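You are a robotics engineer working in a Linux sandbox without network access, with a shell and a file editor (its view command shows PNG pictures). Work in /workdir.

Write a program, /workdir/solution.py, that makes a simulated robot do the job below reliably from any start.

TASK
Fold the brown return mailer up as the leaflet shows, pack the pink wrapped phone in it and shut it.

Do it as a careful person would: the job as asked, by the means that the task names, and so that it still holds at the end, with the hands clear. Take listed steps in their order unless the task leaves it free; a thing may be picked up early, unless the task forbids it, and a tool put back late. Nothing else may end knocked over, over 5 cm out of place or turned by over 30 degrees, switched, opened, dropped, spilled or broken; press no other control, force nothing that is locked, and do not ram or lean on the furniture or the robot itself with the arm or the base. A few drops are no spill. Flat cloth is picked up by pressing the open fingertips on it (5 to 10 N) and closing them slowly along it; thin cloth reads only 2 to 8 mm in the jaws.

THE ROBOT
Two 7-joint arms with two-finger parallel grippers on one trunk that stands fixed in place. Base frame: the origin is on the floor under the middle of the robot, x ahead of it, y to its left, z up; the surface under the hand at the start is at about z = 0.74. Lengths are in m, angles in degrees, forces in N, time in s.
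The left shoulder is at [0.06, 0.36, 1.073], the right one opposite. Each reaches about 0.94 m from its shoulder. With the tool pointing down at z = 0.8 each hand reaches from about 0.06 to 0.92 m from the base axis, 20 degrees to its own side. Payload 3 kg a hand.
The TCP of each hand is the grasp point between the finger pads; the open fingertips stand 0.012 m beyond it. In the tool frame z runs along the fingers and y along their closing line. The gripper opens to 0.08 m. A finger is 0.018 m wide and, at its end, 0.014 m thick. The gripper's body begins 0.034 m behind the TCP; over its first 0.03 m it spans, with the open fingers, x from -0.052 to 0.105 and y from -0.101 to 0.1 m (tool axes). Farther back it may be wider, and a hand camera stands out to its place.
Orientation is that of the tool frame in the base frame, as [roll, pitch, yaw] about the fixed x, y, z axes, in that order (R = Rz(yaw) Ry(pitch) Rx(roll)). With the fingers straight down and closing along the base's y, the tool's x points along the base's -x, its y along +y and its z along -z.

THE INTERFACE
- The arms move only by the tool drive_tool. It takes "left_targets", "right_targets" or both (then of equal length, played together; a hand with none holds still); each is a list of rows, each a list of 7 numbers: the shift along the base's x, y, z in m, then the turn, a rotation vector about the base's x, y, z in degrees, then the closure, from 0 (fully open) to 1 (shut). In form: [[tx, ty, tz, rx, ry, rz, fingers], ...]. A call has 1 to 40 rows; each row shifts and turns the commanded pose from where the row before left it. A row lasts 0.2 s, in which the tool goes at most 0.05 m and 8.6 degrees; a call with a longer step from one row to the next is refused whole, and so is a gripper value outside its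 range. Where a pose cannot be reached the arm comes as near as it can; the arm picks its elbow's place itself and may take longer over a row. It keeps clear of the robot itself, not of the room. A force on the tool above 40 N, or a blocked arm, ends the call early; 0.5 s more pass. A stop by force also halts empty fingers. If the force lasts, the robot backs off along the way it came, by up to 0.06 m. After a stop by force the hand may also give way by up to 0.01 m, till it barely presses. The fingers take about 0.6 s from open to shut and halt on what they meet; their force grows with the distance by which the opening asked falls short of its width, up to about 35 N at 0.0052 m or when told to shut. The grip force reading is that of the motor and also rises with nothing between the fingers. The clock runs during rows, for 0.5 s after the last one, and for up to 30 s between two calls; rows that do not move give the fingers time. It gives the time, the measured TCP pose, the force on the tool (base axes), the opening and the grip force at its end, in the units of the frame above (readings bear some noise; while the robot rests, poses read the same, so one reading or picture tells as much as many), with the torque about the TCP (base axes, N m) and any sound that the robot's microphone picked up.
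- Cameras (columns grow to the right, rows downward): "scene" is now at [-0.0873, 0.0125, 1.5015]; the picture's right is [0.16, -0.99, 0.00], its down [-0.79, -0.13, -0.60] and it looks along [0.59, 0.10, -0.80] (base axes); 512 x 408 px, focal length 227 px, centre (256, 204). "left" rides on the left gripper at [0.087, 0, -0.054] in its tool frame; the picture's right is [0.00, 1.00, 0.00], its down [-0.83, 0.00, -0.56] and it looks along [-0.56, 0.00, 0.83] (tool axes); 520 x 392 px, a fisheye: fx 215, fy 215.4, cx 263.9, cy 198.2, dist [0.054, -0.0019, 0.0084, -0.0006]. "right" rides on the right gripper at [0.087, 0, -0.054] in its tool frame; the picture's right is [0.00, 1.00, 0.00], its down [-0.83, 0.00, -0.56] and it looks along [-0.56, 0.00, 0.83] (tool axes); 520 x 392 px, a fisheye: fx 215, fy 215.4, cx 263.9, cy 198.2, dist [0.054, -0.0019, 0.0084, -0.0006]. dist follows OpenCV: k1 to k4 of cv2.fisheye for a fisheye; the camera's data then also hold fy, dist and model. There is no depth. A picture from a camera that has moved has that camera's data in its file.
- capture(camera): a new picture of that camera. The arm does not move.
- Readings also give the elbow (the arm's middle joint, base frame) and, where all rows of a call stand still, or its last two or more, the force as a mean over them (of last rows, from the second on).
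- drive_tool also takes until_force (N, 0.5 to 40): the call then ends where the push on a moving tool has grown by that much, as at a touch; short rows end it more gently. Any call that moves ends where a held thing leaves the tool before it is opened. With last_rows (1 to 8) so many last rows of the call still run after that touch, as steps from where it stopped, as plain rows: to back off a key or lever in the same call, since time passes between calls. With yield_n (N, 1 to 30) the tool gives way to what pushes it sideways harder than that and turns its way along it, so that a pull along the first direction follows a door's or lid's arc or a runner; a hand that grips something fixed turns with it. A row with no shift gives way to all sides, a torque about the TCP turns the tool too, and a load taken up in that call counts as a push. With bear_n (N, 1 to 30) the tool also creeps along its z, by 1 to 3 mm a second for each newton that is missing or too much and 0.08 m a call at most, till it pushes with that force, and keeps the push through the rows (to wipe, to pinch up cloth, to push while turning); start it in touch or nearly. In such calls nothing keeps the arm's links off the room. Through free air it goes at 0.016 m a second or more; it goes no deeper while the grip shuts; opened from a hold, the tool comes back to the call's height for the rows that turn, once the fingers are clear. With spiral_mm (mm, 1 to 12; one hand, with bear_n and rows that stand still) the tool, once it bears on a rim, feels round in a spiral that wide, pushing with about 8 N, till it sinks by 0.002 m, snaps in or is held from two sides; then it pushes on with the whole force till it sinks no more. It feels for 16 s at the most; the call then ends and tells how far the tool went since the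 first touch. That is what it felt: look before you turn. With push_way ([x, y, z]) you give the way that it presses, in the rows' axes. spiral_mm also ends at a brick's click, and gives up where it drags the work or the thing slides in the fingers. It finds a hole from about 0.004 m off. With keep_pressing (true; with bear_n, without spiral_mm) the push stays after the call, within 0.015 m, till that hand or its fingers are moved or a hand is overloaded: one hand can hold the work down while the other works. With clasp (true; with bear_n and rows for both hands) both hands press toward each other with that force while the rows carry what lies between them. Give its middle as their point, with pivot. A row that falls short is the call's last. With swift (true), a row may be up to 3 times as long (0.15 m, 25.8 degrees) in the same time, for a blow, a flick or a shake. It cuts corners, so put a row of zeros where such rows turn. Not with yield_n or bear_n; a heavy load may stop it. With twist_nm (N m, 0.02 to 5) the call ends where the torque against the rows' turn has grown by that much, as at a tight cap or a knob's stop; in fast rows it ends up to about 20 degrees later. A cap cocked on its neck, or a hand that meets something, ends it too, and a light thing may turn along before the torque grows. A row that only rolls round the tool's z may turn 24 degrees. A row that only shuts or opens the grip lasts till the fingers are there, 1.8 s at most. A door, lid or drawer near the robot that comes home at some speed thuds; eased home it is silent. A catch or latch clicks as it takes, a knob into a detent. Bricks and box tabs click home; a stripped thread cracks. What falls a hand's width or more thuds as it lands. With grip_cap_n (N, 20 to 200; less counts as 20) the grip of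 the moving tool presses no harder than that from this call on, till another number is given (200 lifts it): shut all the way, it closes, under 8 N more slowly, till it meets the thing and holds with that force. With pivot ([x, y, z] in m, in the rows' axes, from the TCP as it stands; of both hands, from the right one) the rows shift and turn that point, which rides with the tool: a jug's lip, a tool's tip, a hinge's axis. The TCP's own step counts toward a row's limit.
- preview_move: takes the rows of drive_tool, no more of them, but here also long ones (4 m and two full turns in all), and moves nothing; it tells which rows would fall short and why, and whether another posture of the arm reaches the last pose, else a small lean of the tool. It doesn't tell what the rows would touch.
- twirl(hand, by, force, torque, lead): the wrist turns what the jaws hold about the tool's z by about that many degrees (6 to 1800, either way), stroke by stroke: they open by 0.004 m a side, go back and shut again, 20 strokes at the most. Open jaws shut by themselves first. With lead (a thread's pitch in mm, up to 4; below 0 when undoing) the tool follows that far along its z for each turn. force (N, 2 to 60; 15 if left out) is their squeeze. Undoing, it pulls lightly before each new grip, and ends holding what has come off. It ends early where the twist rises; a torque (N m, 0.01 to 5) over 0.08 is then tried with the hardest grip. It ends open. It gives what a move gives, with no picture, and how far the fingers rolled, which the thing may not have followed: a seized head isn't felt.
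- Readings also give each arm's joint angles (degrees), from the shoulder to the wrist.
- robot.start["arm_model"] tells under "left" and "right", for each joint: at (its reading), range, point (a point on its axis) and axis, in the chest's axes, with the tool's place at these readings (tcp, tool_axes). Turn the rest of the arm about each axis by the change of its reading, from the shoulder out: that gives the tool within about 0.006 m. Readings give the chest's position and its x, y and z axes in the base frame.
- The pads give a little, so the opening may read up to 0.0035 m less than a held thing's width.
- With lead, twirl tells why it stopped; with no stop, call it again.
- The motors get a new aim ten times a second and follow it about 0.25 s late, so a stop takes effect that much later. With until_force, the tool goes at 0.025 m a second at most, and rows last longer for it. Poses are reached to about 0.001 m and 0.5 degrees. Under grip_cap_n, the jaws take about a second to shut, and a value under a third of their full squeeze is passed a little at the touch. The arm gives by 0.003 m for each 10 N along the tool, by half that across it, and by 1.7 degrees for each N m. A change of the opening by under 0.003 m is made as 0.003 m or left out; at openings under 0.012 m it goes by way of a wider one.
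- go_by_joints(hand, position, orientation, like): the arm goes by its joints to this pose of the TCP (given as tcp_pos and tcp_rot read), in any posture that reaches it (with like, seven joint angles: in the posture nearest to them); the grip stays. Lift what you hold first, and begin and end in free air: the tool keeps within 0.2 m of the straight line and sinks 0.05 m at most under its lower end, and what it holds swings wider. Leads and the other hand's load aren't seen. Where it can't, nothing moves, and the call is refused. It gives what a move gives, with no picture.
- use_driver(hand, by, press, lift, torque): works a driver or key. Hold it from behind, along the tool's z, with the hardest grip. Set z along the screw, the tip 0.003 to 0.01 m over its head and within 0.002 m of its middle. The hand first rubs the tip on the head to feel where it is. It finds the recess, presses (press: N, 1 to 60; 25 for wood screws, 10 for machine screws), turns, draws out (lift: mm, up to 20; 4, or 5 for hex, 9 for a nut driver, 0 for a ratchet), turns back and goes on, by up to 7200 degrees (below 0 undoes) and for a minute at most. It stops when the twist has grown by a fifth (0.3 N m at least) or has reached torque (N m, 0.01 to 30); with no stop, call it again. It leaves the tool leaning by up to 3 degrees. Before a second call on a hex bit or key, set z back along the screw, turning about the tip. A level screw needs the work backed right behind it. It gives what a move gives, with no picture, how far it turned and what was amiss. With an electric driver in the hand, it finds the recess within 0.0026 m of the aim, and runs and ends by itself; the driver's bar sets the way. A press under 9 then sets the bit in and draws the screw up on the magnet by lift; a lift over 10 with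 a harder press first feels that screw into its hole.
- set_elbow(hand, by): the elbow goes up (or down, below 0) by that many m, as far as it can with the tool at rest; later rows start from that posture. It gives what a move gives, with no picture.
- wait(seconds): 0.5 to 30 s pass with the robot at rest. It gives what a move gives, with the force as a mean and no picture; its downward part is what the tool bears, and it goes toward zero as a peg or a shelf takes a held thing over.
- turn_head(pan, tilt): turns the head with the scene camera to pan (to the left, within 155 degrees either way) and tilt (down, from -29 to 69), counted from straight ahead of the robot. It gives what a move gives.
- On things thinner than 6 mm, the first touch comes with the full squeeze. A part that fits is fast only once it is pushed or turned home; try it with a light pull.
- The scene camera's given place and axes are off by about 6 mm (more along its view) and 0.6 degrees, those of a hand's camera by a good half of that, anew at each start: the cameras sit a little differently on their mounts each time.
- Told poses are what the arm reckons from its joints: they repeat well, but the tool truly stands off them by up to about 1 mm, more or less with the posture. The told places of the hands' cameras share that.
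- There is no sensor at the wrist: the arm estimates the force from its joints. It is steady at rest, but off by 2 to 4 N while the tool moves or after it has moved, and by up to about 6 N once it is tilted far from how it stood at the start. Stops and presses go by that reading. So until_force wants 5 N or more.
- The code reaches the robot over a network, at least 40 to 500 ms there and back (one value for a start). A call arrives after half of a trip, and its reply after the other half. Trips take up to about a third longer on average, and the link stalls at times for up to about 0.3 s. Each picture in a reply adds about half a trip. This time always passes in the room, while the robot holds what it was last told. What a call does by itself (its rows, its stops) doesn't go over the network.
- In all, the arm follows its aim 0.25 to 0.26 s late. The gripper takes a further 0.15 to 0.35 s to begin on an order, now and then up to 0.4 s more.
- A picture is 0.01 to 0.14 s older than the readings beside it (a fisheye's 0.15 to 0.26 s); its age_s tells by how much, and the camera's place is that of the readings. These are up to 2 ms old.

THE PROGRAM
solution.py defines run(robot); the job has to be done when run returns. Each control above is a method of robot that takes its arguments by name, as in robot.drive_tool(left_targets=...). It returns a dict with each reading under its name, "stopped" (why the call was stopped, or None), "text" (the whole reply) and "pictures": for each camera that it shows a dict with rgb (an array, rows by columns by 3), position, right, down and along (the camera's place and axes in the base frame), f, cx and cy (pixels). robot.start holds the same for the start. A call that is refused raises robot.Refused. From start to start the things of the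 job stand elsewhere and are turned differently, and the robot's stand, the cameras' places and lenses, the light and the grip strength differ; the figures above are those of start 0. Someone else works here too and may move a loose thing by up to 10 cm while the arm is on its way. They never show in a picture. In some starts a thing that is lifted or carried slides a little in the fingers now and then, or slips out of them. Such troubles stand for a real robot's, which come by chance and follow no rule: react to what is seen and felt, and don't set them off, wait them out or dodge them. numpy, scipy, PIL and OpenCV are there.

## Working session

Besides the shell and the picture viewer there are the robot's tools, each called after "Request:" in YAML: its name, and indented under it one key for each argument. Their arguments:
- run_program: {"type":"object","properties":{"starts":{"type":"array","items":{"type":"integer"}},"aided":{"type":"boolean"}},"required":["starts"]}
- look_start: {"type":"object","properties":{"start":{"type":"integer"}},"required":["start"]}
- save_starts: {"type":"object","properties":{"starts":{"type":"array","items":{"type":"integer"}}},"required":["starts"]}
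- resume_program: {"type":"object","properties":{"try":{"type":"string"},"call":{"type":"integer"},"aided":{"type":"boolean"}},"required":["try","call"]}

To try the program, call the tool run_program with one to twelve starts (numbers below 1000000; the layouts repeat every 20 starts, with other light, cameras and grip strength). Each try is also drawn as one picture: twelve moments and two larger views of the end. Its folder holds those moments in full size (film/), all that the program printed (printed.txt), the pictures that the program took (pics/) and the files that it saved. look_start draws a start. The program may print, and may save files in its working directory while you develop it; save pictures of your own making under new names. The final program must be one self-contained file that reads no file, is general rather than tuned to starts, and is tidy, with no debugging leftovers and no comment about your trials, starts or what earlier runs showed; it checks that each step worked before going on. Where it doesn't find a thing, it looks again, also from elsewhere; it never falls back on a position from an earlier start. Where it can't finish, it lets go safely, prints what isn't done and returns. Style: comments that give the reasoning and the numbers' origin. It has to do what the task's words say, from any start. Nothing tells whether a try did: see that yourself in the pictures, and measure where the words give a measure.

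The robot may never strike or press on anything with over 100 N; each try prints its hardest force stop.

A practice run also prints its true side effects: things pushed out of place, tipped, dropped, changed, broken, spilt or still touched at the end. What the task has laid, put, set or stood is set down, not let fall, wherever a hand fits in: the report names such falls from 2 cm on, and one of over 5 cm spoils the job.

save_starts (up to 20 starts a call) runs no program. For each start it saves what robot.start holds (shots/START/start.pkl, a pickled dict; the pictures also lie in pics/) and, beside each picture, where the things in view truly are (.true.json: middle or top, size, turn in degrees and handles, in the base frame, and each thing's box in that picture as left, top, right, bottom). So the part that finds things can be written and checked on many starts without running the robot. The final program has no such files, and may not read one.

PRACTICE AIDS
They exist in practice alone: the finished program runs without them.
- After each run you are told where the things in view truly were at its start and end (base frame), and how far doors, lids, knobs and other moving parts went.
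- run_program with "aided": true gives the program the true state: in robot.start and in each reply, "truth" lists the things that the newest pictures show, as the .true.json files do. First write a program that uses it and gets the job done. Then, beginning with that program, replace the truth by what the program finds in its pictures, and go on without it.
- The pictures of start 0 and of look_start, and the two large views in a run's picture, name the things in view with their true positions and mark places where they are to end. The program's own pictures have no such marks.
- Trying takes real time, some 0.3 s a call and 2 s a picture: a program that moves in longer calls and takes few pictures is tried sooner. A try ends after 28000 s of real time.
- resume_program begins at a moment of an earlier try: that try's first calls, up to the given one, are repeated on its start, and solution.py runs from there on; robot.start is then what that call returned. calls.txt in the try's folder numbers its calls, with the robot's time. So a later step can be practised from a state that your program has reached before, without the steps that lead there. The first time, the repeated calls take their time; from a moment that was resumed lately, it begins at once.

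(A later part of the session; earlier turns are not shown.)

```bash
cd /workdir; ls; ls src dev; wc -l src/*.py; ls runs | tail -20
```

```text
__pycache__
dev
mk.sh
pics
rs.sh
runs
shots
solution.py
src
start0
tmp
dev:
c1.py
cam.py
dry.py
e1.py
e10.py
e11.py
e12.py
e13.py
e14.py
e15.py
e16.py
e17.py
e18.py
e19.py
e2.py
e20.py
e21.py
e22.py
e23.py
e24.py
e25.py
e26.py
e27.py
e28.py
e29.py
e3.py
e30.py
e31.py
e32.py
e33.py
e34.py
e35.py
e36.py
e37.py
e38.py
e39.py
e4.py
e40.py
e41.py
e42.py
e43.py
e44.py
e45.py
e46.py
e47.py
e48.py
e49.py
e5.py
e50.py
e51.py
e52.py
e53.py
e54.py
e55.py
e56.py
e57.py
e6.py
e7.py
e8.py
e9.py
fk.py
geo3.py
hook.py
job.py
kin.py
lib0.py
lib1.py
lib2.py
off.py
prim.py
sim.py
sim2.py
sim3.py
t1.py
t2.py
t5.py
t6.py
t7.py

src:
00_head.py
10_arms.py
20_card.py
30_sight.py
40_poses.py
50_table.py
60_watch.py
70_job.py
90_run.py
   64 src/00_head.py
  239 src/10_arms.py
  158 src/20_card.py
  317 src/30_sight.py
  211 src/40_poses.py
  250 src/50_table.py
  245 src/60_watch.py
  512 src/70_job.py
    9 src/90_run.py
 2005 total
100_start0
100_start1
100_start2
100_start4
101_start0
101_start1
101_start2
102_start10
102_start15
102_start18
102_start2
103_start14
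103_start18
103_start19
103_start2
104_start19
105_start14
105_start18
105_start19
105_start9
```

```bash
cd /workdir; cat src/00_head.py src/10_arms.py
```

```text
"""Fold the return mailer as its leaflet shows, pack the phone in it and shut it.

Order of work: slide the flat blank to a free spot, raise the front and back walls, turn the
blank to face the robot, fold the four ears in, roll both side walls over into their slots, lay
the phone in, crease the lid's wings and tuck flap, and shut the lid.

Lengths are in mm, angles in degrees, forces in N. Most poses are given in the box frame: its
origin lies on the table under the middle of the base panel, x runs along the long side, y toward
the lid, z up. Side +1 is the end at +x, side -1 the other.
"""
from contextlib import suppress
from itertools import zip_longest
from typing import NamedTuple

import cv2
import numpy as np
from scipy import ndimage
from scipy.optimize import least_squares
from scipy.spatial.transform import Rotation

LEFT, RIGHT = "left", "right"
HANDS = (LEFT, RIGHT)
OUTWARD = {LEFT: 1, RIGHT: -1}  # the sign of the base's y on each hand's own side
X, Y, Z = np.eye(3)


class Snag(Exception):
    """A step did not go as it should."""


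class OutOfReach(Snag):
    """An arm came only near a pose."""

    def __init__(self, hands):
        super().__init__("a pose is out of reach")
        self.hands = list(hands)


def sin(degrees):
    return np.sin(np.radians(degrees))


def cos(degrees):
    return np.cos(np.radians(degrees))


def wrap(degrees):
    return (degrees + 180) % 360 - 180


def vec(x, y, z=0.0):
    return np.array([x, y, z], float)


def spin(axis, degrees):
    """The matrix of a turn about a unit axis."""
    return Rotation.from_rotvec(np.asarray(axis, float) * degrees, degrees=True).as_matrix()


def steps(first, last, most):
    """Even values from just after first up to last, no more than most apart."""
    return np.linspace(first, last, max(1, int(np.ceil(abs(last - first) / most))) + 1)[1:]


# ---------------------------------------------------------------------------------------------
# The arms
# ---------------------------------------------------------------------------------------------

TIP = 12.4  # the fingertips stand this far beyond the TCP
HALF_FINGER = 9.0  # half of a finger's width, along the tool's x
FINGER = 14.0  # a finger's thickness, along the closing line
PAD_GIVE = 0.3  # by how much fingertips and card yield to a light touch
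OPEN = 80.0
FAST = 45.0  # mm a row; the robot allows 50
TURN = 8.0  # degrees a row; the robot allows 8.6
SHOULDERS = {hand: vec(60, 360 * OUTWARD[hand], 333) for hand in HANDS}  # z over the table
# How far the elbows swing outward about the line from shoulder to wrist. Each wrist bulges 125 mm
# toward the other arm, and this turns the bulge away.
ELBOWS = {LEFT: 42, RIGHT: 35}
PLAIN_POSTURE = (0, 0, 0, 130, 0, 55, 0)  # joint angles with the elbow up and the hand down


class Pose(NamedTuple):
    """Where a hand is to be, how wide its jaws are (None: as before) and how fast it goes there."""

    p: np.ndarray
    R: np.ndarray
    w: float = None
    speed: float = FAST

    def moved(self, shift):
        return self._replace(p=self.p + shift)

    def at_least(self, height):
        return self.moved(Z * max(height - self.p[2], 0))

    def backed(self, distance):
        """Drawn back along the fingers."""
        return self.moved(-distance * self.R[:, 2])

    def turned(self, turn, about=(0, 0, 0)):
        return self._replace(p=about + turn @ (self.p - about), R=turn @ self.R)

    def halfway_to(self, other):
        turn = Rotation.from_matrix(other.R @ self.R.T).as_rotvec()
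        return other._replace(p=(self.p + other.p) / 2, R=Rotation.from_rotvec(turn / 2).as_matrix() @ self.R)

    def away_from(self, other):
        """A degree counts as 2 mm."""
        return max(np.linalg.norm(self.p - other.p), 2 * np.degrees(Rotation.from_matrix(self.R @ other.R.T).magnitude()))

    def jaws(self, width):
        return self._replace(w=width)

    def slow(self, speed):
        return self._replace(speed=speed)


class Leg(NamedTuple):
    step: np.ndarray
    count: int
    end: Pose


def leaning(toward, degrees, camera):
    """A hand whose wrist leans that far toward a level direction, its camera on the given side."""
    z = -Z * cos(degrees) - np.asarray(toward) * sin(degrees)
    x = camera - z * (camera @ z)
    x = x / np.linalg.norm(x)
    return np.column_stack([x, np.cross(z, x), z])


def upright(camera):
    return leaning(X, 0, camera)


def touching(point, R, width, corner=0.0):
    """The pose whose fingertips are at point; corner picks their edge along the tool's x."""
    return Pose(point - R @ (corner, 0, TIP), R, width)


def descent(pose, height=22):
    """Down to a pose on the table or the card: the last 7 mm slowly, as the arm lags its aim."""
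    return [pose.moved(Z * height).slow(25), pose.moved(Z * 7).slow(8), pose.slow(2)]


class Arms:
    """Moves the hands through poses that are given in the current frame."""

    def __init__(self, robot):
        self.robot = robot
        self.reply = robot.start
        self.clicks = 0
        self.table = {hand: 740.0 for hand in HANDS}  # as each arm reckons it; set by touch
        self.set_frame(0, 0, 0)
        self.aim = {}
        for hand in HANDS:
            self.aim[hand] = self.reading(hand)

    def set_frame(self, x, y, yaw):
        self.origin, self.axes = vec(x, y), spin(Z, yaw)

    def to_base(self, hand, pose):
        return pose.turned(self.axes).moved(self.origin + Z * self.table[hand])

    def to_frame(self, hand, pose):
        return pose.moved(-self.origin - Z * self.table[hand]).turned(self.axes.T)

    def reading(self, hand):
        R = Rotation.from_euler("xyz", self.reply[hand + "_tcp_rot"], degrees=True).as_matrix()
        return Pose(np.multiply(self.reply[hand + "_tcp_pos"], 1000), R, self.width(hand))

    def aimed(self, hand):
        return self.to_frame(hand, self.aim[hand]).slow(FAST)

    def actual(self, hand):
        return self.to_frame(hand, self.reading(hand))

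    def width(self, hand):
        return 1000 * self.reply[hand + "_gripper_width"]

    def force(self, hand):
        return self.axes.T @ self.reply[hand + "_ft_force"]

    def resync(self, hand):
        """Rows are relative to the robot's own aim, which a stop sets back to where the hand is."""
        self.aim[hand] = self.reading(hand).jaws(self.aim[hand].w)

    def legs(self, hand, way):
        """For each pose of a way: the step to it as a row would give it, and the rows that it takes."""
        legs, last = [], self.aim[hand]
        for pose in way:
            pose = self.to_base(hand, pose.jaws(last.w) if pose.w is None else pose)
            shift = pose.p - last.p
            turn = Rotation.from_matrix(pose.R @ last.R.T).as_rotvec(degrees=True)
            count = max(np.linalg.norm(shift) / pose.speed, np.linalg.norm(turn) / TURN)
            legs.append(Leg(np.r_[shift / 1000, turn], max(1, int(np.ceil(count - 1e-6))), pose))
            last = pose
        return legs

    def move(self, ways, still=0):
        """Play a list of poses for each hand named, pose for pose in step; then stand still."""
        legs = {hand: self.legs(hand, way) for hand, way in ways.items()}
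        counts = [max(leg.count for leg in pair if leg) for pair in zip_longest(*legs.values())]
        rows = {}
        for hand, own in legs.items():
            rows[hand] = [[*(leg.step / count).tolist(), float(np.clip(1 - leg.end.w / OPEN, 0, 1))]
                          for leg, count in zip(own, counts) for _ in range(count)]
            rows[hand] += [[0.0] * 6 + rows[hand][-1][6:]] * (sum(counts) + still - len(rows[hand]))
        ends = {hand: own[-1].end for hand, own in legs.items()}
        for first in range(0, sum(counts) + still, 40):
            self.take(self.robot.drive_tool(
                **{hand + "_targets": own[first:first + 40] for hand, own in rows.items()}))
            if self.reply["stopped"] or "out of reach" in self.reply["text"]:
                return self.cut_short(ways, ends, still)
        self.aim.update(ends)

    def cut_short(self, ways, ends, still):
        for hand in ways:
            self.aim[hand] = self.reading(hand).jaws(ends[hand].w)
        why = self.reply["stopped"]
        if not why:
            raise OutOfReach(ways)
        # Card that gives way between closing jaws is reported as lost, though nothing was held.
        if "left the tool" not in why or max(np.linalg.norm(ends[hand].p - self.aim[hand].p) for hand in ways) > 15:
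            raise Snag(why)
        self.move({hand: [way[-1].slow(5)] for hand, way in ways.items()}, still)

    def reach(self, targets, within):
        """A move through free air, which an arm that falls short may go on with."""
        for _ in range(3):
            with suppress(OutOfReach):
                self.move({hand: [pose] for hand, pose in targets.items()}, still=2)
            targets = {hand: pose for hand, pose in targets.items() if self.actual(hand).away_from(pose) > within}
            if not targets:
                return
            for hand in targets:
                self.resync(hand)
        raise OutOfReach(targets)

    def take(self, reply):
        self.reply = reply
        self.clicks += "click" in reply["text"]

    def go(self, hand, way, still=0):
        self.move({hand: way}, still)

    def grip(self, hand, width):
        """Two more rows pass, since the jaws begin up to 0.4 s late."""
        self.go(hand, [self.aimed(hand).jaws(width)], still=2)

    def wait(self, seconds):
        self.take(self.robot.wait(seconds=seconds))

    def model(self, hand, angles):
        """By the robot's model of an arm: the tool's pose as mm, and the elbow's swing."""
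        model = self.robot.start["arm_model"][hand]
        joints, tool = np.array(model["point"]), Pose(np.array(model["tcp"]), np.transpose(model["tool_axes"]))
        for index in reversed(range(len(joints))):
            turn, about = spin(model["axis"][index], angles[index] - model["at"][index]), joints[index].copy()
            tool, joints[index:] = tool.turned(turn, about), about + (joints[index:] - about) @ turn.T
        elbow, wrist = joints[3] - joints[0], joints[4] - joints[0]
        aside = np.cross(Z, wrist)
        above = np.cross(wrist, aside) / np.linalg.norm(wrist)
        swing = OUTWARD[hand] * np.degrees(np.arctan2(elbow @ aside, elbow @ above))
        return np.r_[1000 * tool.p, 200 * tool.R.ravel()], swing

    def rolled_over(self, hand):
        """With its first joint turned to the back, an arm cannot swing its elbow inward."""
        first, second = self.reply[hand + "_joint angles"][:2]
        return abs(first) > 90 and second < 0

    def swing_elbow(self, hand, swing, slack):
        """With the hand in free air; in steps of 18 degrees, which keep it within 20 mm of its place."""
        angles = np.array(self.reply[hand + "_joint angles"])
        limits = np.transpose(self.robot.start["arm_model"][hand]["range"]) + [[3], [-3]]
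        tool, now = self.model(hand, angles)
        # From an upper arm that leans back, the shoulder would roll over. Only the left arm may.
        if abs(now - swing) < slack or (hand == RIGHT and angles[1] < 0):
            return
        for goal in steps(now, swing, 18):
            def error(trial):
                there, swung = self.model(hand, trial)
                return np.r_[there - tool, 0.1 * (swung - goal)]  # the swing yields at a joint's end

            like = least_squares(error, np.clip(angles, *limits), bounds=limits, max_nfev=60).x
            if np.abs(like - angles).max() < 4:
                break
            if not self.go_by_joints(hand, self.reading(hand), like):
                break
            angles = like

    def go_by_joints(self, hand, pose, like):
        """To a pose in the base frame. Tells whether the robot found a way."""
        orientation = Rotation.from_matrix(pose.R).as_euler("xyz", degrees=True)
        try:
            self.take(self.robot.go_by_joints(hand=hand, position=(pose.p / 1000).tolist(),
                                              orientation=orientation.tolist(), like=[float(a) for a in like]))
        except self.robot.Refused:
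            return False
        self.resync(hand)
        return True
```

```bash
cd /workdir; cat src/20_card.py src/40_poses.py
```

```text
# ---------------------------------------------------------------------------------------------
# The mailer and the hands as shapes
# ---------------------------------------------------------------------------------------------

# Sizes of the blank, measured in rectified pictures of it. The creases lie at mid thickness.
HALF_CARD = 1.5
HALF_LENGTH = 93.3  # middle of the base to a side wall's crease
HALF_WIDTH = 51.5  # middle of the base to the front or back wall's crease
FRONT_HEIGHT = 44.0
BACK_HEIGHT = 45.0
EAR_CREASE, EAR_LENGTH = 90.0, 46.0
OUTER_HEIGHT, TOP_WIDTH, INNER_HEIGHT = 45.1, 6.8, 41.3  # the three strips of a side wall
SIDE_FLAP = OUTER_HEIGHT + TOP_WIDTH + INNER_HEIGHT
LID_DEPTH = 99.8
WING_CREASE = 82.0
TUCK_DEPTH, TUCK_HALF_WIDTH = 39.0, 76.0
LID_FLAP = BACK_HEIGHT + LID_DEPTH + TUCK_DEPTH
TUCK_CREASE = HALF_WIDTH + BACK_HEIGHT + LID_DEPTH  # in the flat blank
SIDES = (1, -1)


class Panel(NamedTuple):
    """Its plane has u along its crease and v away from it; way turns the parent's axes to these."""

    parent: str
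    crease: tuple
    way: float
    outline: list


def named(part, side):
    return f"{part} {side:+d}"


def mirrored(half):
    return half + [(-u, v) for u, v in reversed(half)]


def make_panels():
    def strip(half, depth):
        return mirrored([(half, 0), (half, depth)])

    # The blank can rock about its back crease, so base and back wall are each hinged to the table.
    panels = {
        "base": Panel(None, (0, HALF_WIDTH), 180, strip(HALF_LENGTH, 2 * HALF_WIDTH)),
        "front": Panel("base", (0, 2 * HALF_WIDTH), 0, mirrored(
            [(EAR_CREASE, 0), (EAR_CREASE, FRONT_HEIGHT), (11, FRONT_HEIGHT), (7, 37), (2, 34)])),
        "back": Panel(None, (0, HALF_WIDTH), 0, strip(EAR_CREASE, BACK_HEIGHT)),
        "lid": Panel("back", (0, BACK_HEIGHT), 0, strip(WING_CREASE, LID_DEPTH)),
        "tuck": Panel("lid", (0, LID_DEPTH), 0, mirrored(
            [(TUCK_HALF_WIDTH, 0), (TUCK_HALF_WIDTH, 17), (73, 28), (65, 36), (54, TUCK_DEPTH)])),
    }
    ear = [(1.6, 0), (42.6, 0), (42.6, 22), (28, EAR_LENGTH), (1.6, EAR_LENGTH)]
    wing = [(1, 0), (93, 0), (81, 34), (42, 34), (20, 23), (8, 13)]
    inner = mirrored([(48, 0), (46, INNER_HEIGHT), (10, INNER_HEIGHT), (9, 46)])
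    for s in SIDES:
        outer, top = named("outer", s), named("top", s)
        panels.update({
            outer: Panel("base", (-s * HALF_LENGTH, HALF_WIDTH), 90 * s, strip(51, OUTER_HEIGHT)),
            top: Panel(outer, (0, OUTER_HEIGHT), 0, strip(50, TOP_WIDTH)),
            named("inner", s): Panel(top, (0, TOP_WIDTH), 0, inner),
            named("front ear", s): Panel("front", (-s * EAR_CREASE, 0), 90 * s, [(s * u, v) for u, v in ear]),
            named("back ear", s): Panel("back", (s * EAR_CREASE, 0), -90 * s, [(-s * u, v) for u, v in ear]),
            named("wing", s): Panel("lid", (s * WING_CREASE, 0), -90 * s, [(-s * u, v) for u, v in wing]),
        })
    return panels


PANELS = make_panels()
CREASES = list(PANELS)  # each goes by the name of the panel that it turns


def lineage(name):
    return [name] + lineage(PANELS[name].parent) if name else []


def rim_samples(spacing=5.0):
    """Points along every outline: their panel, place and tangent, and the panel's creases."""
    owner, place, tangent = [], [], []
    for index, panel in enumerate(PANELS.values()):
        corners = np.array([vec(u, v) for u, v in panel.outline])
        for a, b in zip(corners, np.roll(corners, -1, axis=0)):
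            count = int(np.ceil(np.linalg.norm(b - a) / spacing))
            # The corner itself has no one tangent; it serves only for drawing.
            for share in np.r_[0, (np.arange(count) + 0.5) / count]:
                owner.append(index)
                place.append(a + share * (b - a))
                tangent.append((b - a) / np.linalg.norm(b - a) * (share > 0))
    return np.array(owner), np.array(place), np.array(tangent)


RIM_OWNER, RIM_PLACE, RIM_TANGENT = rim_samples()
RIM_STARTS = np.flatnonzero(np.diff(RIM_OWNER)) + 1
# MOVES[panel, crease]: whether turning the crease carries the panel along.
MOVES = np.array([[crease in lineage(name) for crease in CREASES] for name in PANELS])


def flat_blank(x, y, yaw, z):
    """A state of the mailer: its pose and each crease's angle."""
    return dict(dict.fromkeys(CREASES, 0.0), x=x, y=y, z=z, yaw=yaw)


def panel_frames(state):
    """Origins and axes of all panels in the base frame."""
    frames = {None: (vec(state["x"], state["y"], state["z"] + HALF_CARD), spin(Z, state["yaw"]))}
    for name, panel in PANELS.items():
        origin, axes = frames[panel.parent]
        a, b = panel.way, state[name]
        bend = np.array([[cos(a), -sin(a) * cos(b), sin(a) * sin(b)],
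                         [sin(a), cos(a) * cos(b), -cos(a) * sin(b)],
                         [0, sin(b), cos(b)]])
        frames[name] = (origin + axes @ vec(*panel.crease), axes @ bend)
    origins, axes = zip(*(frames[name] for name in PANELS))
    return np.array(origins), np.array(axes)


def on_panel(state, name, u, v):
    """A point of a panel, in the box frame."""
    origins, axes = panel_frames(dict(state, x=0, y=0, z=0, yaw=0))
    index = list(PANELS).index(name)
    return origins[index] + axes[index] @ vec(u, v)


def rim(state):
    """The rim samples in the base frame, with their tangents and their panels' normals."""
    origins, axes = panel_frames(state)
    own = axes[RIM_OWNER]
    return (origins[RIM_OWNER] + np.einsum("nij,nj->ni", own, RIM_PLACE),
            np.einsum("nij,nj->ni", own, RIM_TANGENT), own[:, :, 2])


def hand_blocks(width):
    """A hand as blocks (low corner, high corner) in its tool frame."""
    half = width / 2
    blocks = [((-32, -102, -100), (32, 102, -44)), ((-22, -102, -44), (22, 102, -34)),  # body
              ((-52, -17, -83), (-26, 17, -42)),  # the box opposite the camera
              ((-50, -50, -270), (50, 50, -100)),  # wrist
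              ((-9, half, -6), (9, half + 14, TIP)), ((-9, -half - 14, -6), (9, -half, TIP)),
              ((-11, half + 2, -34), (11, half + 26, -6)), ((-11, -half - 26, -34), (11, -half - 2, -6)),
              ((30, -18, -80), (105, 18, -44))]  # camera; must stay last
    return np.array(blocks, float)


def block_points(low, high, spacing):
    lines = [np.linspace(a, b, int(np.ceil((b - a) / spacing)) + 1) for a, b in zip(low, high)]
    return np.stack(np.meshgrid(*lines), axis=-1).reshape(-1, 3)


def hand_points(pose):
    return np.vstack([block_points(*block, 35) for block in hand_blocks(pose.w)]) @ pose.R.T + pose.p


def lowest(points, cell=15):
    """Of the points over each cell of the table, the lowest."""
    points = points[np.argsort(points[:, 2])]
    return points[np.unique(np.floor(points[:, :2] / cell), axis=0, return_index=True)[1]]


# ---------------------------------------------------------------------------------------------
# Hand poses for the folds, in the box frame
# ---------------------------------------------------------------------------------------------

LID_CREASE = vec(0, HALF_WIDTH + 0.8, HALF_CARD + BACK_HEIGHT)  # with the back wall at 89 degrees
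RIDGE = HALF_CARD + OUTER_HEIGHT  # height of a side wall's upper creases
TRAVEL = 220.0  # at this height the fingertips pass 20 mm over the upright lid and its tuck flap


def outer_face(crease, flat, fold, angle, radius):
    """A point on the outer face of a flap that has turned by angle from flat toward fold."""
    return (crease + radius * (flat * cos(angle) + fold * sin(angle))
            + HALF_CARD * (flat * sin(angle) - fold * cos(angle)))


def beside(point, outward, lean, width):
    """Both fingers side by side along a crease, their inner lower edge at point."""
    return touching(point, leaning(outward, lean, outward), width, -HALF_FINGER)


def one_finger(point, R, width, which, back=False, corner=0.0):
    """The finger that lies toward which has the end of its pad, or of its back, at point."""
    line = R[:, 1] * np.sign(R[:, 1] @ which)
    return touching(point - line * (width / 2 + FINGER * back), R, width, corner)


def holding(x, y, toward, lean, width):
    """Open fingertips that pin the flat card. 7 mm of overtravel make about 18 N."""
    return touching(vec(x, y, 2 * HALF_CARD - 7), leaning(toward, lean, toward), width, HALF_FINGER)


def pinning(pose, height=22):
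    """The arm is stiffer at the first touch than at rest, so the overtravel is slow."""
    return [pose.moved(Z * (height + 9)), pose.moved(Z * 11).slow(8), pose.slow(1.3)]


def sweeping(crease, outward, length, angle, lean, inset, width):
    """Fingers that fold a flap: first its edge rides up their face, then they ride on the flap."""
    if angle + lean < 90:
        point = outer_face(crease, outward, Z, angle, length) - inset * (outward * sin(lean) + Z * cos(lean))
    else:
        point = outer_face(crease, outward, Z, angle, length - inset)
    return beside(point, outward, lean, width)


def at_edge(point, outward, camera, width, lean):
    """The outer finger's pad at an edge of flat card. The lean lifts the other finger over it."""
    return one_finger(point, leaning(outward, lean, camera), width, outward)


# Shut fingers in two opposite inner corners of the flat blank leave it no way out. A corner, next
# to an ear or to the tuck flap, is given by its place and the way that it opens.
CAGES = [[(vec(side * (EAR_CREASE + EAR_LENGTH), -50), vec(side, -1)), (vec(-side * x, y), vec(-side, 1))]
         for side in SIDES for x, y in ((EAR_CREASE + EAR_LENGTH, 50), (TUCK_HALF_WIDTH, TUCK_CREASE))]
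SQUARE_WAYS = (X, Y, -X, -Y)


def corners_of(cage, yaw):
    """Which hand takes which corner."""
    return dict(zip(HANDS, sorted(cage, key=lambda corner: -(spin(Z, yaw) @ corner[0])[1])))


def in_corner(corner, camera, gap):
    """The fingertips stay 1 mm over the table, so that they overlap the card's edge by 2 mm."""
    (point, opens), R = corner, upright(camera)
    return touching(point + opens * (np.abs(R @ (HALF_FINGER, FINGER, 0)) + gap) + Z, R, 0)


def prising(angle, push):
    """A pad pushed against the front edge, lifting base and front wall about the back crease."""
    radius = 2 * HALF_WIDTH + FRONT_HEIGHT - push
    return at_edge(vec(25, HALF_WIDTH - radius * cos(angle), 0.8 + radius * sin(angle)), -Y, -X, 46, 4)


# The hands work off the middle, so that the blocks on their bodies pass each other.
FRONT_CREASE = vec(-22, 1 - HALF_WIDTH, HALF_CARD)
BACK_CREASE = vec(-15, HALF_WIDTH, HALF_CARD)


def on_front(angle):
    # Over 26 degrees of lean the camera would meet the table, until the wall has risen.
    return sweeping(FRONT_CREASE, -Y, FRONT_HEIGHT, angle, np.interp(angle, (22, 60, 100, 140), (26, 35, 35, 26)),
                    np.interp(angle, (22, 45, 130), (7, 6, 11)), 70)


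def on_back(angle, radius=None):
    """The back wall is raised by way of the lid, which stays in line with it."""
    inset = np.interp(angle, (45, 85, 135), (9, 14, 90)) if radius is None else LID_FLAP - radius
    return sweeping(BACK_CREASE, Y, LID_FLAP, angle, np.interp(angle, (10, 30, 90, 135), (26, 45, 48, 25)),
                    inset, 70)


BACK_HOLD = holding(-160, 0, -X, 22, 72)  # on the near side flap, out of the way of the falling lid


def at_ear(side, wall, out, inward, wall_angle):
    """Shut fingers, laid nearly level to pass under the lid's wing. wall is -1 for the front.

    Their pushing edge is out from the ear's crease along x and inward from it along y.
    """
    height = 23 + HALF_FINGER * sin(58)
    crease = HALF_WIDTH + height / np.tan(np.radians(wall_angle))
    point = vec(side * (EAR_CREASE + out), wall * (crease - inward + FINGER), height)
    return touching(point, leaning(side * X, 58, Z), 0, HALF_FINGER)


def past_ear(side, wall, out, inward):
    """One finger of the open hand, thin enough to press an ear almost flat on its wall."""
    lean, height = (16, 27) if wall > 0 else (3, 12)  # at the back the hand leans away from the lid
    crease = HALF_WIDTH + 0.15 * height  # the walls stand at about 81 degrees by then
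    point = vec(side * (EAR_CREASE + out), wall * (crease - inward), height)
    return one_finger(point, leaning(-Y, lean, -Y), OPEN, -side * X, back=True, corner=-HALF_FINGER * wall)


def ear_hold(side):
    return holding(-100 * side, 0, -Y, 8, 76)


def on_front_wall(x, lean, height, width):
    """Jaws astride the standing front wall, which they will hold at 88 degrees."""
    outward = np.sign(x) * X
    return touching(vec(x, -HALF_WIDTH - 0.7, height), spin(X, 2) @ leaning(outward, lean, outward), width)


STEADYING = on_front_wall(-58, 36, 31, 44)  # leans out of the way of the hand with the phone
LEADING = on_front_wall(-30, 4, 31, 36)  # beside the notch; the inner finger stays over the phone


def under_side(side, angle):
    return sweeping(vec(side * HALF_LENGTH, -22, HALF_CARD), side * X, SIDE_FLAP, angle,
                    np.interp(angle, (10, 35), (26, 35)), np.interp(angle, (10, 30), (11, 12)), 0)


def raising_side(side, angle):
    """The back of the inner finger bears 10 mm under the side flap's edge."""
    outward, lean = side * X, np.interp(angle, (20, 50, 80), (15, 12, 0))
    edge = outer_face(vec(side * HALF_LENGTH, 0, HALF_CARD), outward, Z, angle, SIDE_FLAP)
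    point = edge - 10 * (outward * sin(lean) + Z * cos(lean))
    return one_finger(point, leaning(outward, lean, -Y), 44, -outward, back=True)


def rolling_side(side, angle):
    """The same finger lays the flap's upper part over the ears."""
    radius = TOP_WIDTH + np.interp(angle, (50, 90), (32, 41))
    point = outer_face(vec(side * HALF_LENGTH, 0, RIDGE), Z, -side * X, angle, radius)
    return one_finger(point, upright(-Y), 44, -side * X, back=True)


def astride_side(side, x, height, width):
    """Jaws astride the side wall, the inner finger's pad at x."""
    return one_finger(vec(side * x, 0, height), upright(-Y), width, -side * X)


def on_lid_top(side, lid, width, above=0):
    """Jaws over the flat tuck flap, down to the lid, at the end whose wing is to be folded."""
    pose = touching(LID_CREASE + vec(55 * side, 0, LID_DEPTH - 2 + above), leaning(-side * X, 4, -side * X), width)
    return pose.turned(spin(X, lid), LID_CREASE)


def at_wing(side, point, width, back=False):
    """The hand comes in nearly level from the side, astride the upright lid's edge."""
    return one_finger(LID_CREASE + point + Z * 70.5, leaning(side * X, 70, -Z), width, -Y, back, -HALF_FINGER)


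def folding_wing(side, angle, radius, width=50):
    """The front finger pushes the wing round with its back, and past 90 degrees with its pad."""
    return at_wing(side, outer_face(side * WING_CREASE * X, side * X, -Y, angle, radius), width, angle <= 90)


def folding_tuck(side, angle, radius):
    """As for a wing, from above, by the hand that is not at that side's wing."""
    point = outer_face(LID_CREASE + vec(25 * side, 0, LID_DEPTH), Z, -Y, angle, radius)
    return one_finger(point, upright(-side * X), 50, -Y, angle <= 90)


def drawing_lid(lid, tuck, gap=-1.5):
    """Fingertips on the bent tuck flap, 8 mm past its crease, draw the lid forward and down."""
    R = leaning(-Y, np.clip(lid - 35, 0, 28), -Y)
    up, back = spin(X, lid) @ Z, spin(X, lid) @ Y
    normal = spin(X, lid + tuck) @ Y
    point = outer_face(LID_CREASE + LID_DEPTH * up, up, -back, tuck, 8)
    return touching(point + normal * (gap + HALF_FINGER * abs(R[:, 0] @ normal)), R, 60)


def before_tuck(point):
    return beside(point, -Y, 28, 60)


def on_tuck(opening, angle, radius=29):
    """The fingers on the tuck flap, bent by angle, of a lid that stands that far open."""
    along, down = spin(X, 90 - opening) @ Z, -spin(X, 90 - opening) @ Y
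    return before_tuck(outer_face(LID_CREASE + LID_DEPTH * along, along, down, angle, radius))


def hooking(hand, opening, lean=36, width=59):
    """One finger behind the back wall, the other on the lid, so that the pushes balance."""
    reach = width * cos(lean) - 1.2
    point = LID_CREASE + vec(0, -reach, reach * np.tan(np.radians(opening)) + HALF_CARD / cos(opening))
    return one_finger(point, leaning(Y, lean, -OUTWARD[hand] * X), width, -Y)


def on_phone(phone, camera, width=OPEN, height=10):
    """Jaws across the phone; 10 mm off its middle, away from the hand that will steady the box."""
    return touching(phone.middle + 10 * camera + Z * height, upright(camera), width)


def hand_at(side):
    """With the box facing the robot, its +x end lies to the robot's right."""
    return RIGHT if side > 0 else LEFT
```

```bash
cd /workdir; cat src/50_table.py
```

```text
# ---------------------------------------------------------------------------------------------
# The table: where there is room, and how to get the blank there
# ---------------------------------------------------------------------------------------------

BLANK_MIDDLE = vec(0, 50)  # of the smallest circle round the flat blank; its weight acts near it
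BLANK = lowest(rim(flat_blank(0, 0, 0, 0))[0], 20)
SHORTEST, LONGEST = 207, 700  # from shoulder to wrist, by the range of the elbow joint


class Needs(NamedTuple):
    """What a stretch of work takes, in the box frame."""

    yaw: float
    card: np.ndarray  # points that the card will occupy
    hands: list  # (hand, pose) at their farthest
    borne: list  # places that need the table under them

    def points(self):
        return lowest(np.vstack([self.card] + [hand_points(pose) for _, pose in self.hands])) @ spin(Z, self.yaw).T

    def cramp(self, origins):
        """How far a wrist comes within 255 mm of its shoulder; at about 235 it would meet it."""
        near = [np.linalg.norm(wrist(hand, pose.turned(spin(Z, self.yaw)), origins)[:, :2], axis=1)
                for hand, pose in self.hands]
        return np.maximum(255 - np.min(near, axis=0), 0)


def wrist(hand, pose, origins=0):
    """From the shoulder to the wrist's centre, 207 mm behind the TCP and 88 mm off the tool's axis."""
    flange = origins + pose.p - 207 * pose.R[:, 2] - SHOULDERS[hand]
    radial = flange - np.multiply.outer(flange @ pose.R[:, 2], pose.R[:, 2])
    return flange - 88 * radial / np.linalg.norm(radial, axis=-1, keepdims=True).clip(88)


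def stretch(hand, pose, origins=0):
    return np.linalg.norm(wrist(hand, pose, origins), axis=-1)


def arm_margin(hand, pose, origins):
    """How far a pose, shifted by each origin, is within what the arm can do."""
    # The robot keeps its TCP over 215 mm ahead of its own axis.
    length = stretch(hand, pose, origins)
    return np.minimum.reduce([LONGEST - length, length - SHORTEST, origins[:, 0] + pose.p[0] - 215])


def grasping(phone, like):
    """Of the two ways round, the one with the camera nearer to like.

    Far out, the hand leans toward its shoulder, which gains 3.6 mm a degree.
    """
    along, outward = spin(Z, phone.yaw) @ X, (phone.middle - SHOULDERS[RIGHT]) * (1, 1, 0)
    pose = on_phone(phone, along * np.sign(along @ like))
    lean = np.clip((stretch(RIGHT, pose) - LONGEST) / 3.6, 0, 14)
    return pose.turned(spin(np.cross(outward, Z) / np.linalg.norm(outward), lean), pose.p)


class Table:
    """A map from above, of how far each place is from other things and from the table's edge."""

    CELL = 5.0
    CORNER, FAR_CORNER = vec(0, -750), vec(1200, 900)

    def __init__(self, views, height):
        self.shape = tuple(np.round((self.FAR_CORNER - self.CORNER) / self.CELL).astype(int)[1::-1] + 1)
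        self.cells = block_points(self.CORNER, self.FAR_CORNER, self.CELL).reshape(*self.shape, 3)
        places = self.cells + Z * height
        # A thing hides the table behind it from one camera, but seldom from all.
        blue = np.zeros(self.shape, bool)
        for view in views:
            blue |= view.sample(np.where(view.hidden, 1, view.brown), view.pixels(places), 1.0) < 0.25
        blue = ndimage.binary_opening(blue, np.ones((3, 3)))
        labels, count = ndimage.label(blue)
        if not count:
            raise Snag("the table is not found")
        sizes = np.bincount(labels[blue])
        top = np.argwhere(sizes[labels] * blue > 0.05 * sizes.max())[:, ::-1].astype(np.int32)
        self.top = cv2.fillConvexPoly(np.zeros(self.shape, np.uint8), cv2.convexHull(top), 1) > 0
        self.inside = self.signed_distance(self.top)
        self.things = ~blue & (self.inside > 15)  # the edge itself is ragged in the pictures

    def signed_distance(self, mask):
        return (ndimage.distance_transform_edt(mask) - ndimage.distance_transform_edt(~mask)) * self.CELL

    def index(self, points):
        cell = np.round((points[..., :2] - self.CORNER[:2]) / self.CELL).astype(int)
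        return np.clip(cell[..., 1], 0, self.shape[0] - 1), np.clip(cell[..., 0], 0, self.shape[1] - 1)

    def distance_from(self, points):
        clear = np.ones(self.shape, bool)
        clear[self.index(points)] = False
        return ndimage.distance_transform_edt(clear) * self.CELL

    def disregard(self, outlines, margin):
        """Take things of the job, given by convex outlines, off the map."""
        mask = np.zeros(self.shape, np.uint8)
        for outline in outlines:
            cv2.fillConvexPoly(mask, cv2.convexHull(np.column_stack(self.index(outline)[::-1]).astype(np.int32)), 1)
        self.things &= ndimage.distance_transform_edt(mask == 0) * self.CELL > margin
        labels, _ = ndimage.label(self.things)
        self.things &= np.bincount(labels.ravel())[labels] > 12  # smaller specks are glints and fringes
        self.room = self.signed_distance(~self.things)
        # What stands tall, like a leaflet, hides the table up to its far edge. The rest are trays.
        at_far_edge = self.things & (self.inside[self.index(self.cells + 45 * X)] < 0)
        self.headroom = self.signed_distance(~(np.isin(labels, labels[at_far_edge]) & self.things))

    def margin(self, needs, origins):
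        """The least clearance, support or reach to spare, with the box frame at each origin."""
        points, turn = needs.points(), spin(Z, needs.yaw)
        cells, height = self.index(origins[:, None] + points), points[:, 2]
        # Trays are under 30 mm high. Easels are under 280, and lean back by over 0.3 of their height.
        margins = [np.maximum(self.room[cells], height - 30).min(1),
                   np.maximum(self.headroom[cells] + 0.3 * height, height - 280).min(1)]
        margins += [self.inside[self.index(origins + turn @ place)] for place in needs.borne]
        margins += [arm_margin(hand, pose.turned(turn), origins) for hand, pose in needs.hands]
        return np.min(margins, axis=0)

    def best_spot(self, choices, liked, reach=200):
        """The needs and the origin that leave most room; at a tie, the first choice, near liked."""
        origins = liked + square(reach, 10)
        margin = np.array([self.margin(needs, origins) for needs in choices])
        toll = [0.4 * needs.cramp(origins) + 2 * rank for rank, needs in enumerate(choices)]
        merit = np.minimum(margin, 18) - toll - 0.04 * np.linalg.norm(origins - liked, axis=1)
        choice, place = np.unravel_index(merit.argmax(), merit.shape)
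        if margin[choice, place] < -5:
            raise Snag("there is no room on the table to work")
        return choices[choice], origins[place]


def wall_needs():
    """Raising the front and back walls, the lid pointing to the robot's left."""
    hands = [(RIGHT, on_front(20).moved(-25 * Y)), (LEFT, on_back(5).moved(25 * Y)), (RIGHT, BACK_HOLD),
             (RIGHT, prising(0, 0)), (LEFT, on_back(125))]
    # The side flaps sweep a circle when the blank is turned afterwards.
    circle = np.array([spin(Z, -angle) @ vec(x, y) for angle in range(0, 91, 6)
                       for x in (-187, 187) for y in (-46, 46)])
    return Needs(0, np.vstack([BLANK, circle]), hands, [vec(-160, -50), vec(-160, 50), vec(0, 100), vec(60, -60)])


def side_needs(yaw):
    """Folding the ears and side walls and packing, the front wall facing the robot."""
    hands = [(RIGHT, on_phone(Phone(vec(0, 0), 0), X)), (LEFT, LEADING)]
    for side in SIDES:
        worker, holder = hand_at(side), hand_at(-side)
        hands += [(worker, under_side(side, 16).moved(side * 25 * X)), (worker, raising_side(side, 22).moved(side * 15 * X)),
                  (holder, ear_hold(side)), (holder, on_front_wall(-56 * side, 27, 27, 48))]
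        for wall in (-1, 1):
            hands += [(worker, at_ear(side, wall, 58, -18, 85)), (worker, past_ear(side, wall, 34, 20))]
    card = np.vstack([block_points(vec(-191, -55), vec(191, 55), 20),
                      block_points(vec(-116, 150, 140), vec(116, 150, 140), 20)])  # the lid, pushed back
    return Needs(yaw, card, hands, [vec(x, y) for x in (-160, 160) for y in (-60, 60)])


def lid_needs():
    """Creasing the wings and the tuck flap, and shutting the lid."""
    hands = [(LEFT, LEADING), (RIGHT, on_tuck(30, 45).moved(-50 * Y)), (LEFT, hooking(LEFT, 30).moved(30 * Y))]
    hands += [(hand_at(side), folding_wing(side, -20, 24).moved(side * 40 * X)) for side in SIDES]
    hands += [(LEFT, on_lid_top(1, -35, 60, 50)), (RIGHT, on_lid_top(-1, -15, 60, 50))]
    card = block_points(vec(-96, -55), vec(96, 55), 20)
    return Needs(-90, card, hands, [vec(x, y) for x in (-70, 70) for y in (-50, 45)])


def touch_needs(yaw):
    """The ways in which both hands can touch the flat blank, side by side."""
    choices = []
    for pair in (((0, -40), (0, 180)), ((-120, 0), (120, 0)), ((-120, 0), (60, 160)), ((120, 0), (-60, 160)),
                 ((-115, -70), (115, 70)), ((115, -70), (-115, 70))):
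        left, right = sorted((vec(*point, 2 * HALF_CARD) for point in pair), key=lambda point: -(spin(Z, yaw) @ point)[1])
        line = (left - right) / np.linalg.norm(left - right)
        if (spin(Z, yaw) @ line)[1] > cos(60):
            hands = [(hand, touching(point, leaning(way, 8, way), 0, HALF_FINGER))
                     for hand, point, way in ((LEFT, left, line), (RIGHT, right, -line))]
            choices.append(Needs(yaw, np.zeros((0, 3)), hands, []))
    return choices


def cage_needs(cage, yaw):
    """Sliding the flat blank, whichever way round the hands are."""
    hands = [(hand, in_corner(corner, camera, 5)) for hand, corner in corners_of(cage, yaw).items() for camera in SQUARE_WAYS]
    return Needs(yaw, BLANK, hands, list(BLANK_MIDDLE + square(35, 70)))


def plan_slide(table, state, goal):
    """The cheapest way to slide the flat blank to goal, at yaw 0, with changes of cage.

    Returns the first cage, the poses (x, y, yaw) for it, and the poses of the whole way.
    """
    spacing, half, yaws = 15.0, 16, np.arange(0, 360, 7.5)
    size = 2 * half + 1
    middles = goal + BLANK_MIDDLE + square(half * spacing, spacing)
    toll = np.full((len(CAGES), len(yaws), size, size), np.inf)
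    for cage, turn in np.ndindex(toll.shape[:2]):
        axes = spin(Z, yaws[turn])
        line = axes @ (CAGES[cage][0][0] - CAGES[cage][1][0])
        # The hands stay side by side within 65 degrees, or one arm would reach over the other.
        if abs(line[1]) > cos(65) * np.linalg.norm(line):
            needs, origins = cage_needs(CAGES[cage], yaws[turn]), middles - axes @ BLANK_MIDDLE
            lack = np.maximum(20 - table.margin(needs, origins), 0)
            toll[cage, turn].flat = 1 + (lack / 5) ** 2 + (needs.cramp(origins) / 6) ** 2
    toll[..., [0, -1], :] = toll[..., [0, -1]] = np.inf
    # In mm of way: a change of cage, 7.5 degrees of turn, a cell along x or y.
    moves = [(0, by, 300) for by in range(1, len(CAGES))]
    moves += [(axis, by, length) for axis, length in ((1, 20), (2, 15), (3, 15)) for by in (1, -1)]
    cost = np.full(toll.shape, np.inf)
    cost[:, 0, half, half] = 0
    while True:
        options = np.array([np.roll(cost + length * toll, -by, axis) for axis, by, length in moves])
        if not (options.min(0) < cost).any():
            break
        cost = np.minimum(cost, options.min(0))
    middle = vec(state["x"], state["y"]) + spin(Z, state["yaw"]) @ BLANK_MIDDLE
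    cell = np.clip(np.round((middle - goal - BLANK_MIDDLE)[:2] / spacing).astype(int) + half, 1, size - 2)
    turn = int(round(state["yaw"] / 7.5)) % len(yaws)
    first = int(np.argmin((cost + 300 * toll)[:, turn, cell[0], cell[1]]))
    node = [first, turn, *cell]
    hands = np.vstack([hand_points(pose) for _, pose in cage_needs(CAGES[first], state["yaw"]).hands])
    if table.margin(Needs(state["yaw"], hands, [], []), vec(state["x"], state["y"])[None])[0] < -8:
        raise Snag("there is no room for the fingers at the blank's edges")
    way, length = [np.r_[middle[:2], state["yaw"]]], None
    while cost[tuple(node)] > 0:
        axis, by, _ = moves[np.argmin(options[(slice(None), *node)])]
        node[axis] = (node[axis] + by) % toll.shape[axis]
        if axis == 0 and length is None:
            length = len(way)
        way.append(np.r_[middles[node[2] * size + node[3], :2], way[-1][2] + wrap(yaws[node[1]] - way[-1][2])])
    way.append(np.r_[(goal + BLANK_MIDDLE)[:2], way[-1][2] - wrap(way[-1][2])])
    way = np.array([np.r_[pose[:2] - (spin(Z, pose[2]) @ BLANK_MIDDLE)[:2], pose[2]] for pose in way])
    # Round the lattice's corners off, keeping both ends.
    smooth = ndimage.uniform_filter1d(np.pad(way[:length], ((1, 1), (0, 0)), "edge"), 3, axis=0, mode="nearest")
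    return CAGES[first], smooth, way


def plan_parking(table, phone, swept):
    """The nearest place for the phone off the swept ground, where the right hand can get at it."""
    away = table.distance_from(swept)
    origins = phone.middle + square(400, 10)
    best = None
    for yaw in range(150, 301, 30):  # the hand's camera toward the robot or its right
        lying = Phone(vec(0, 0), 0)
        needs = Needs(yaw, lying.outline(), [(RIGHT, on_phone(lying, X))], [vec(-70, 0), vec(70, 0)])
        gap = away[table.index(origins[:, None] + Phone(vec(0, 0), yaw).outline())].min(1)
        margin = np.minimum(table.margin(needs, origins), gap - 10)
        way = np.linalg.norm(origins - phone.middle, axis=1) + 2 * abs(wrap(2 * (yaw - phone.yaw)))
        merit = np.minimum(margin, 20) - 0.3 * needs.cramp(origins) - 0.02 * way
        if best is None or merit.max() > best[0]:
            best = merit.max(), margin[merit.argmax()], Phone(origins[merit.argmax()], yaw)
    if best[1] < 0:
        raise Snag("there is no room to put the phone aside")
    return best[2]
```

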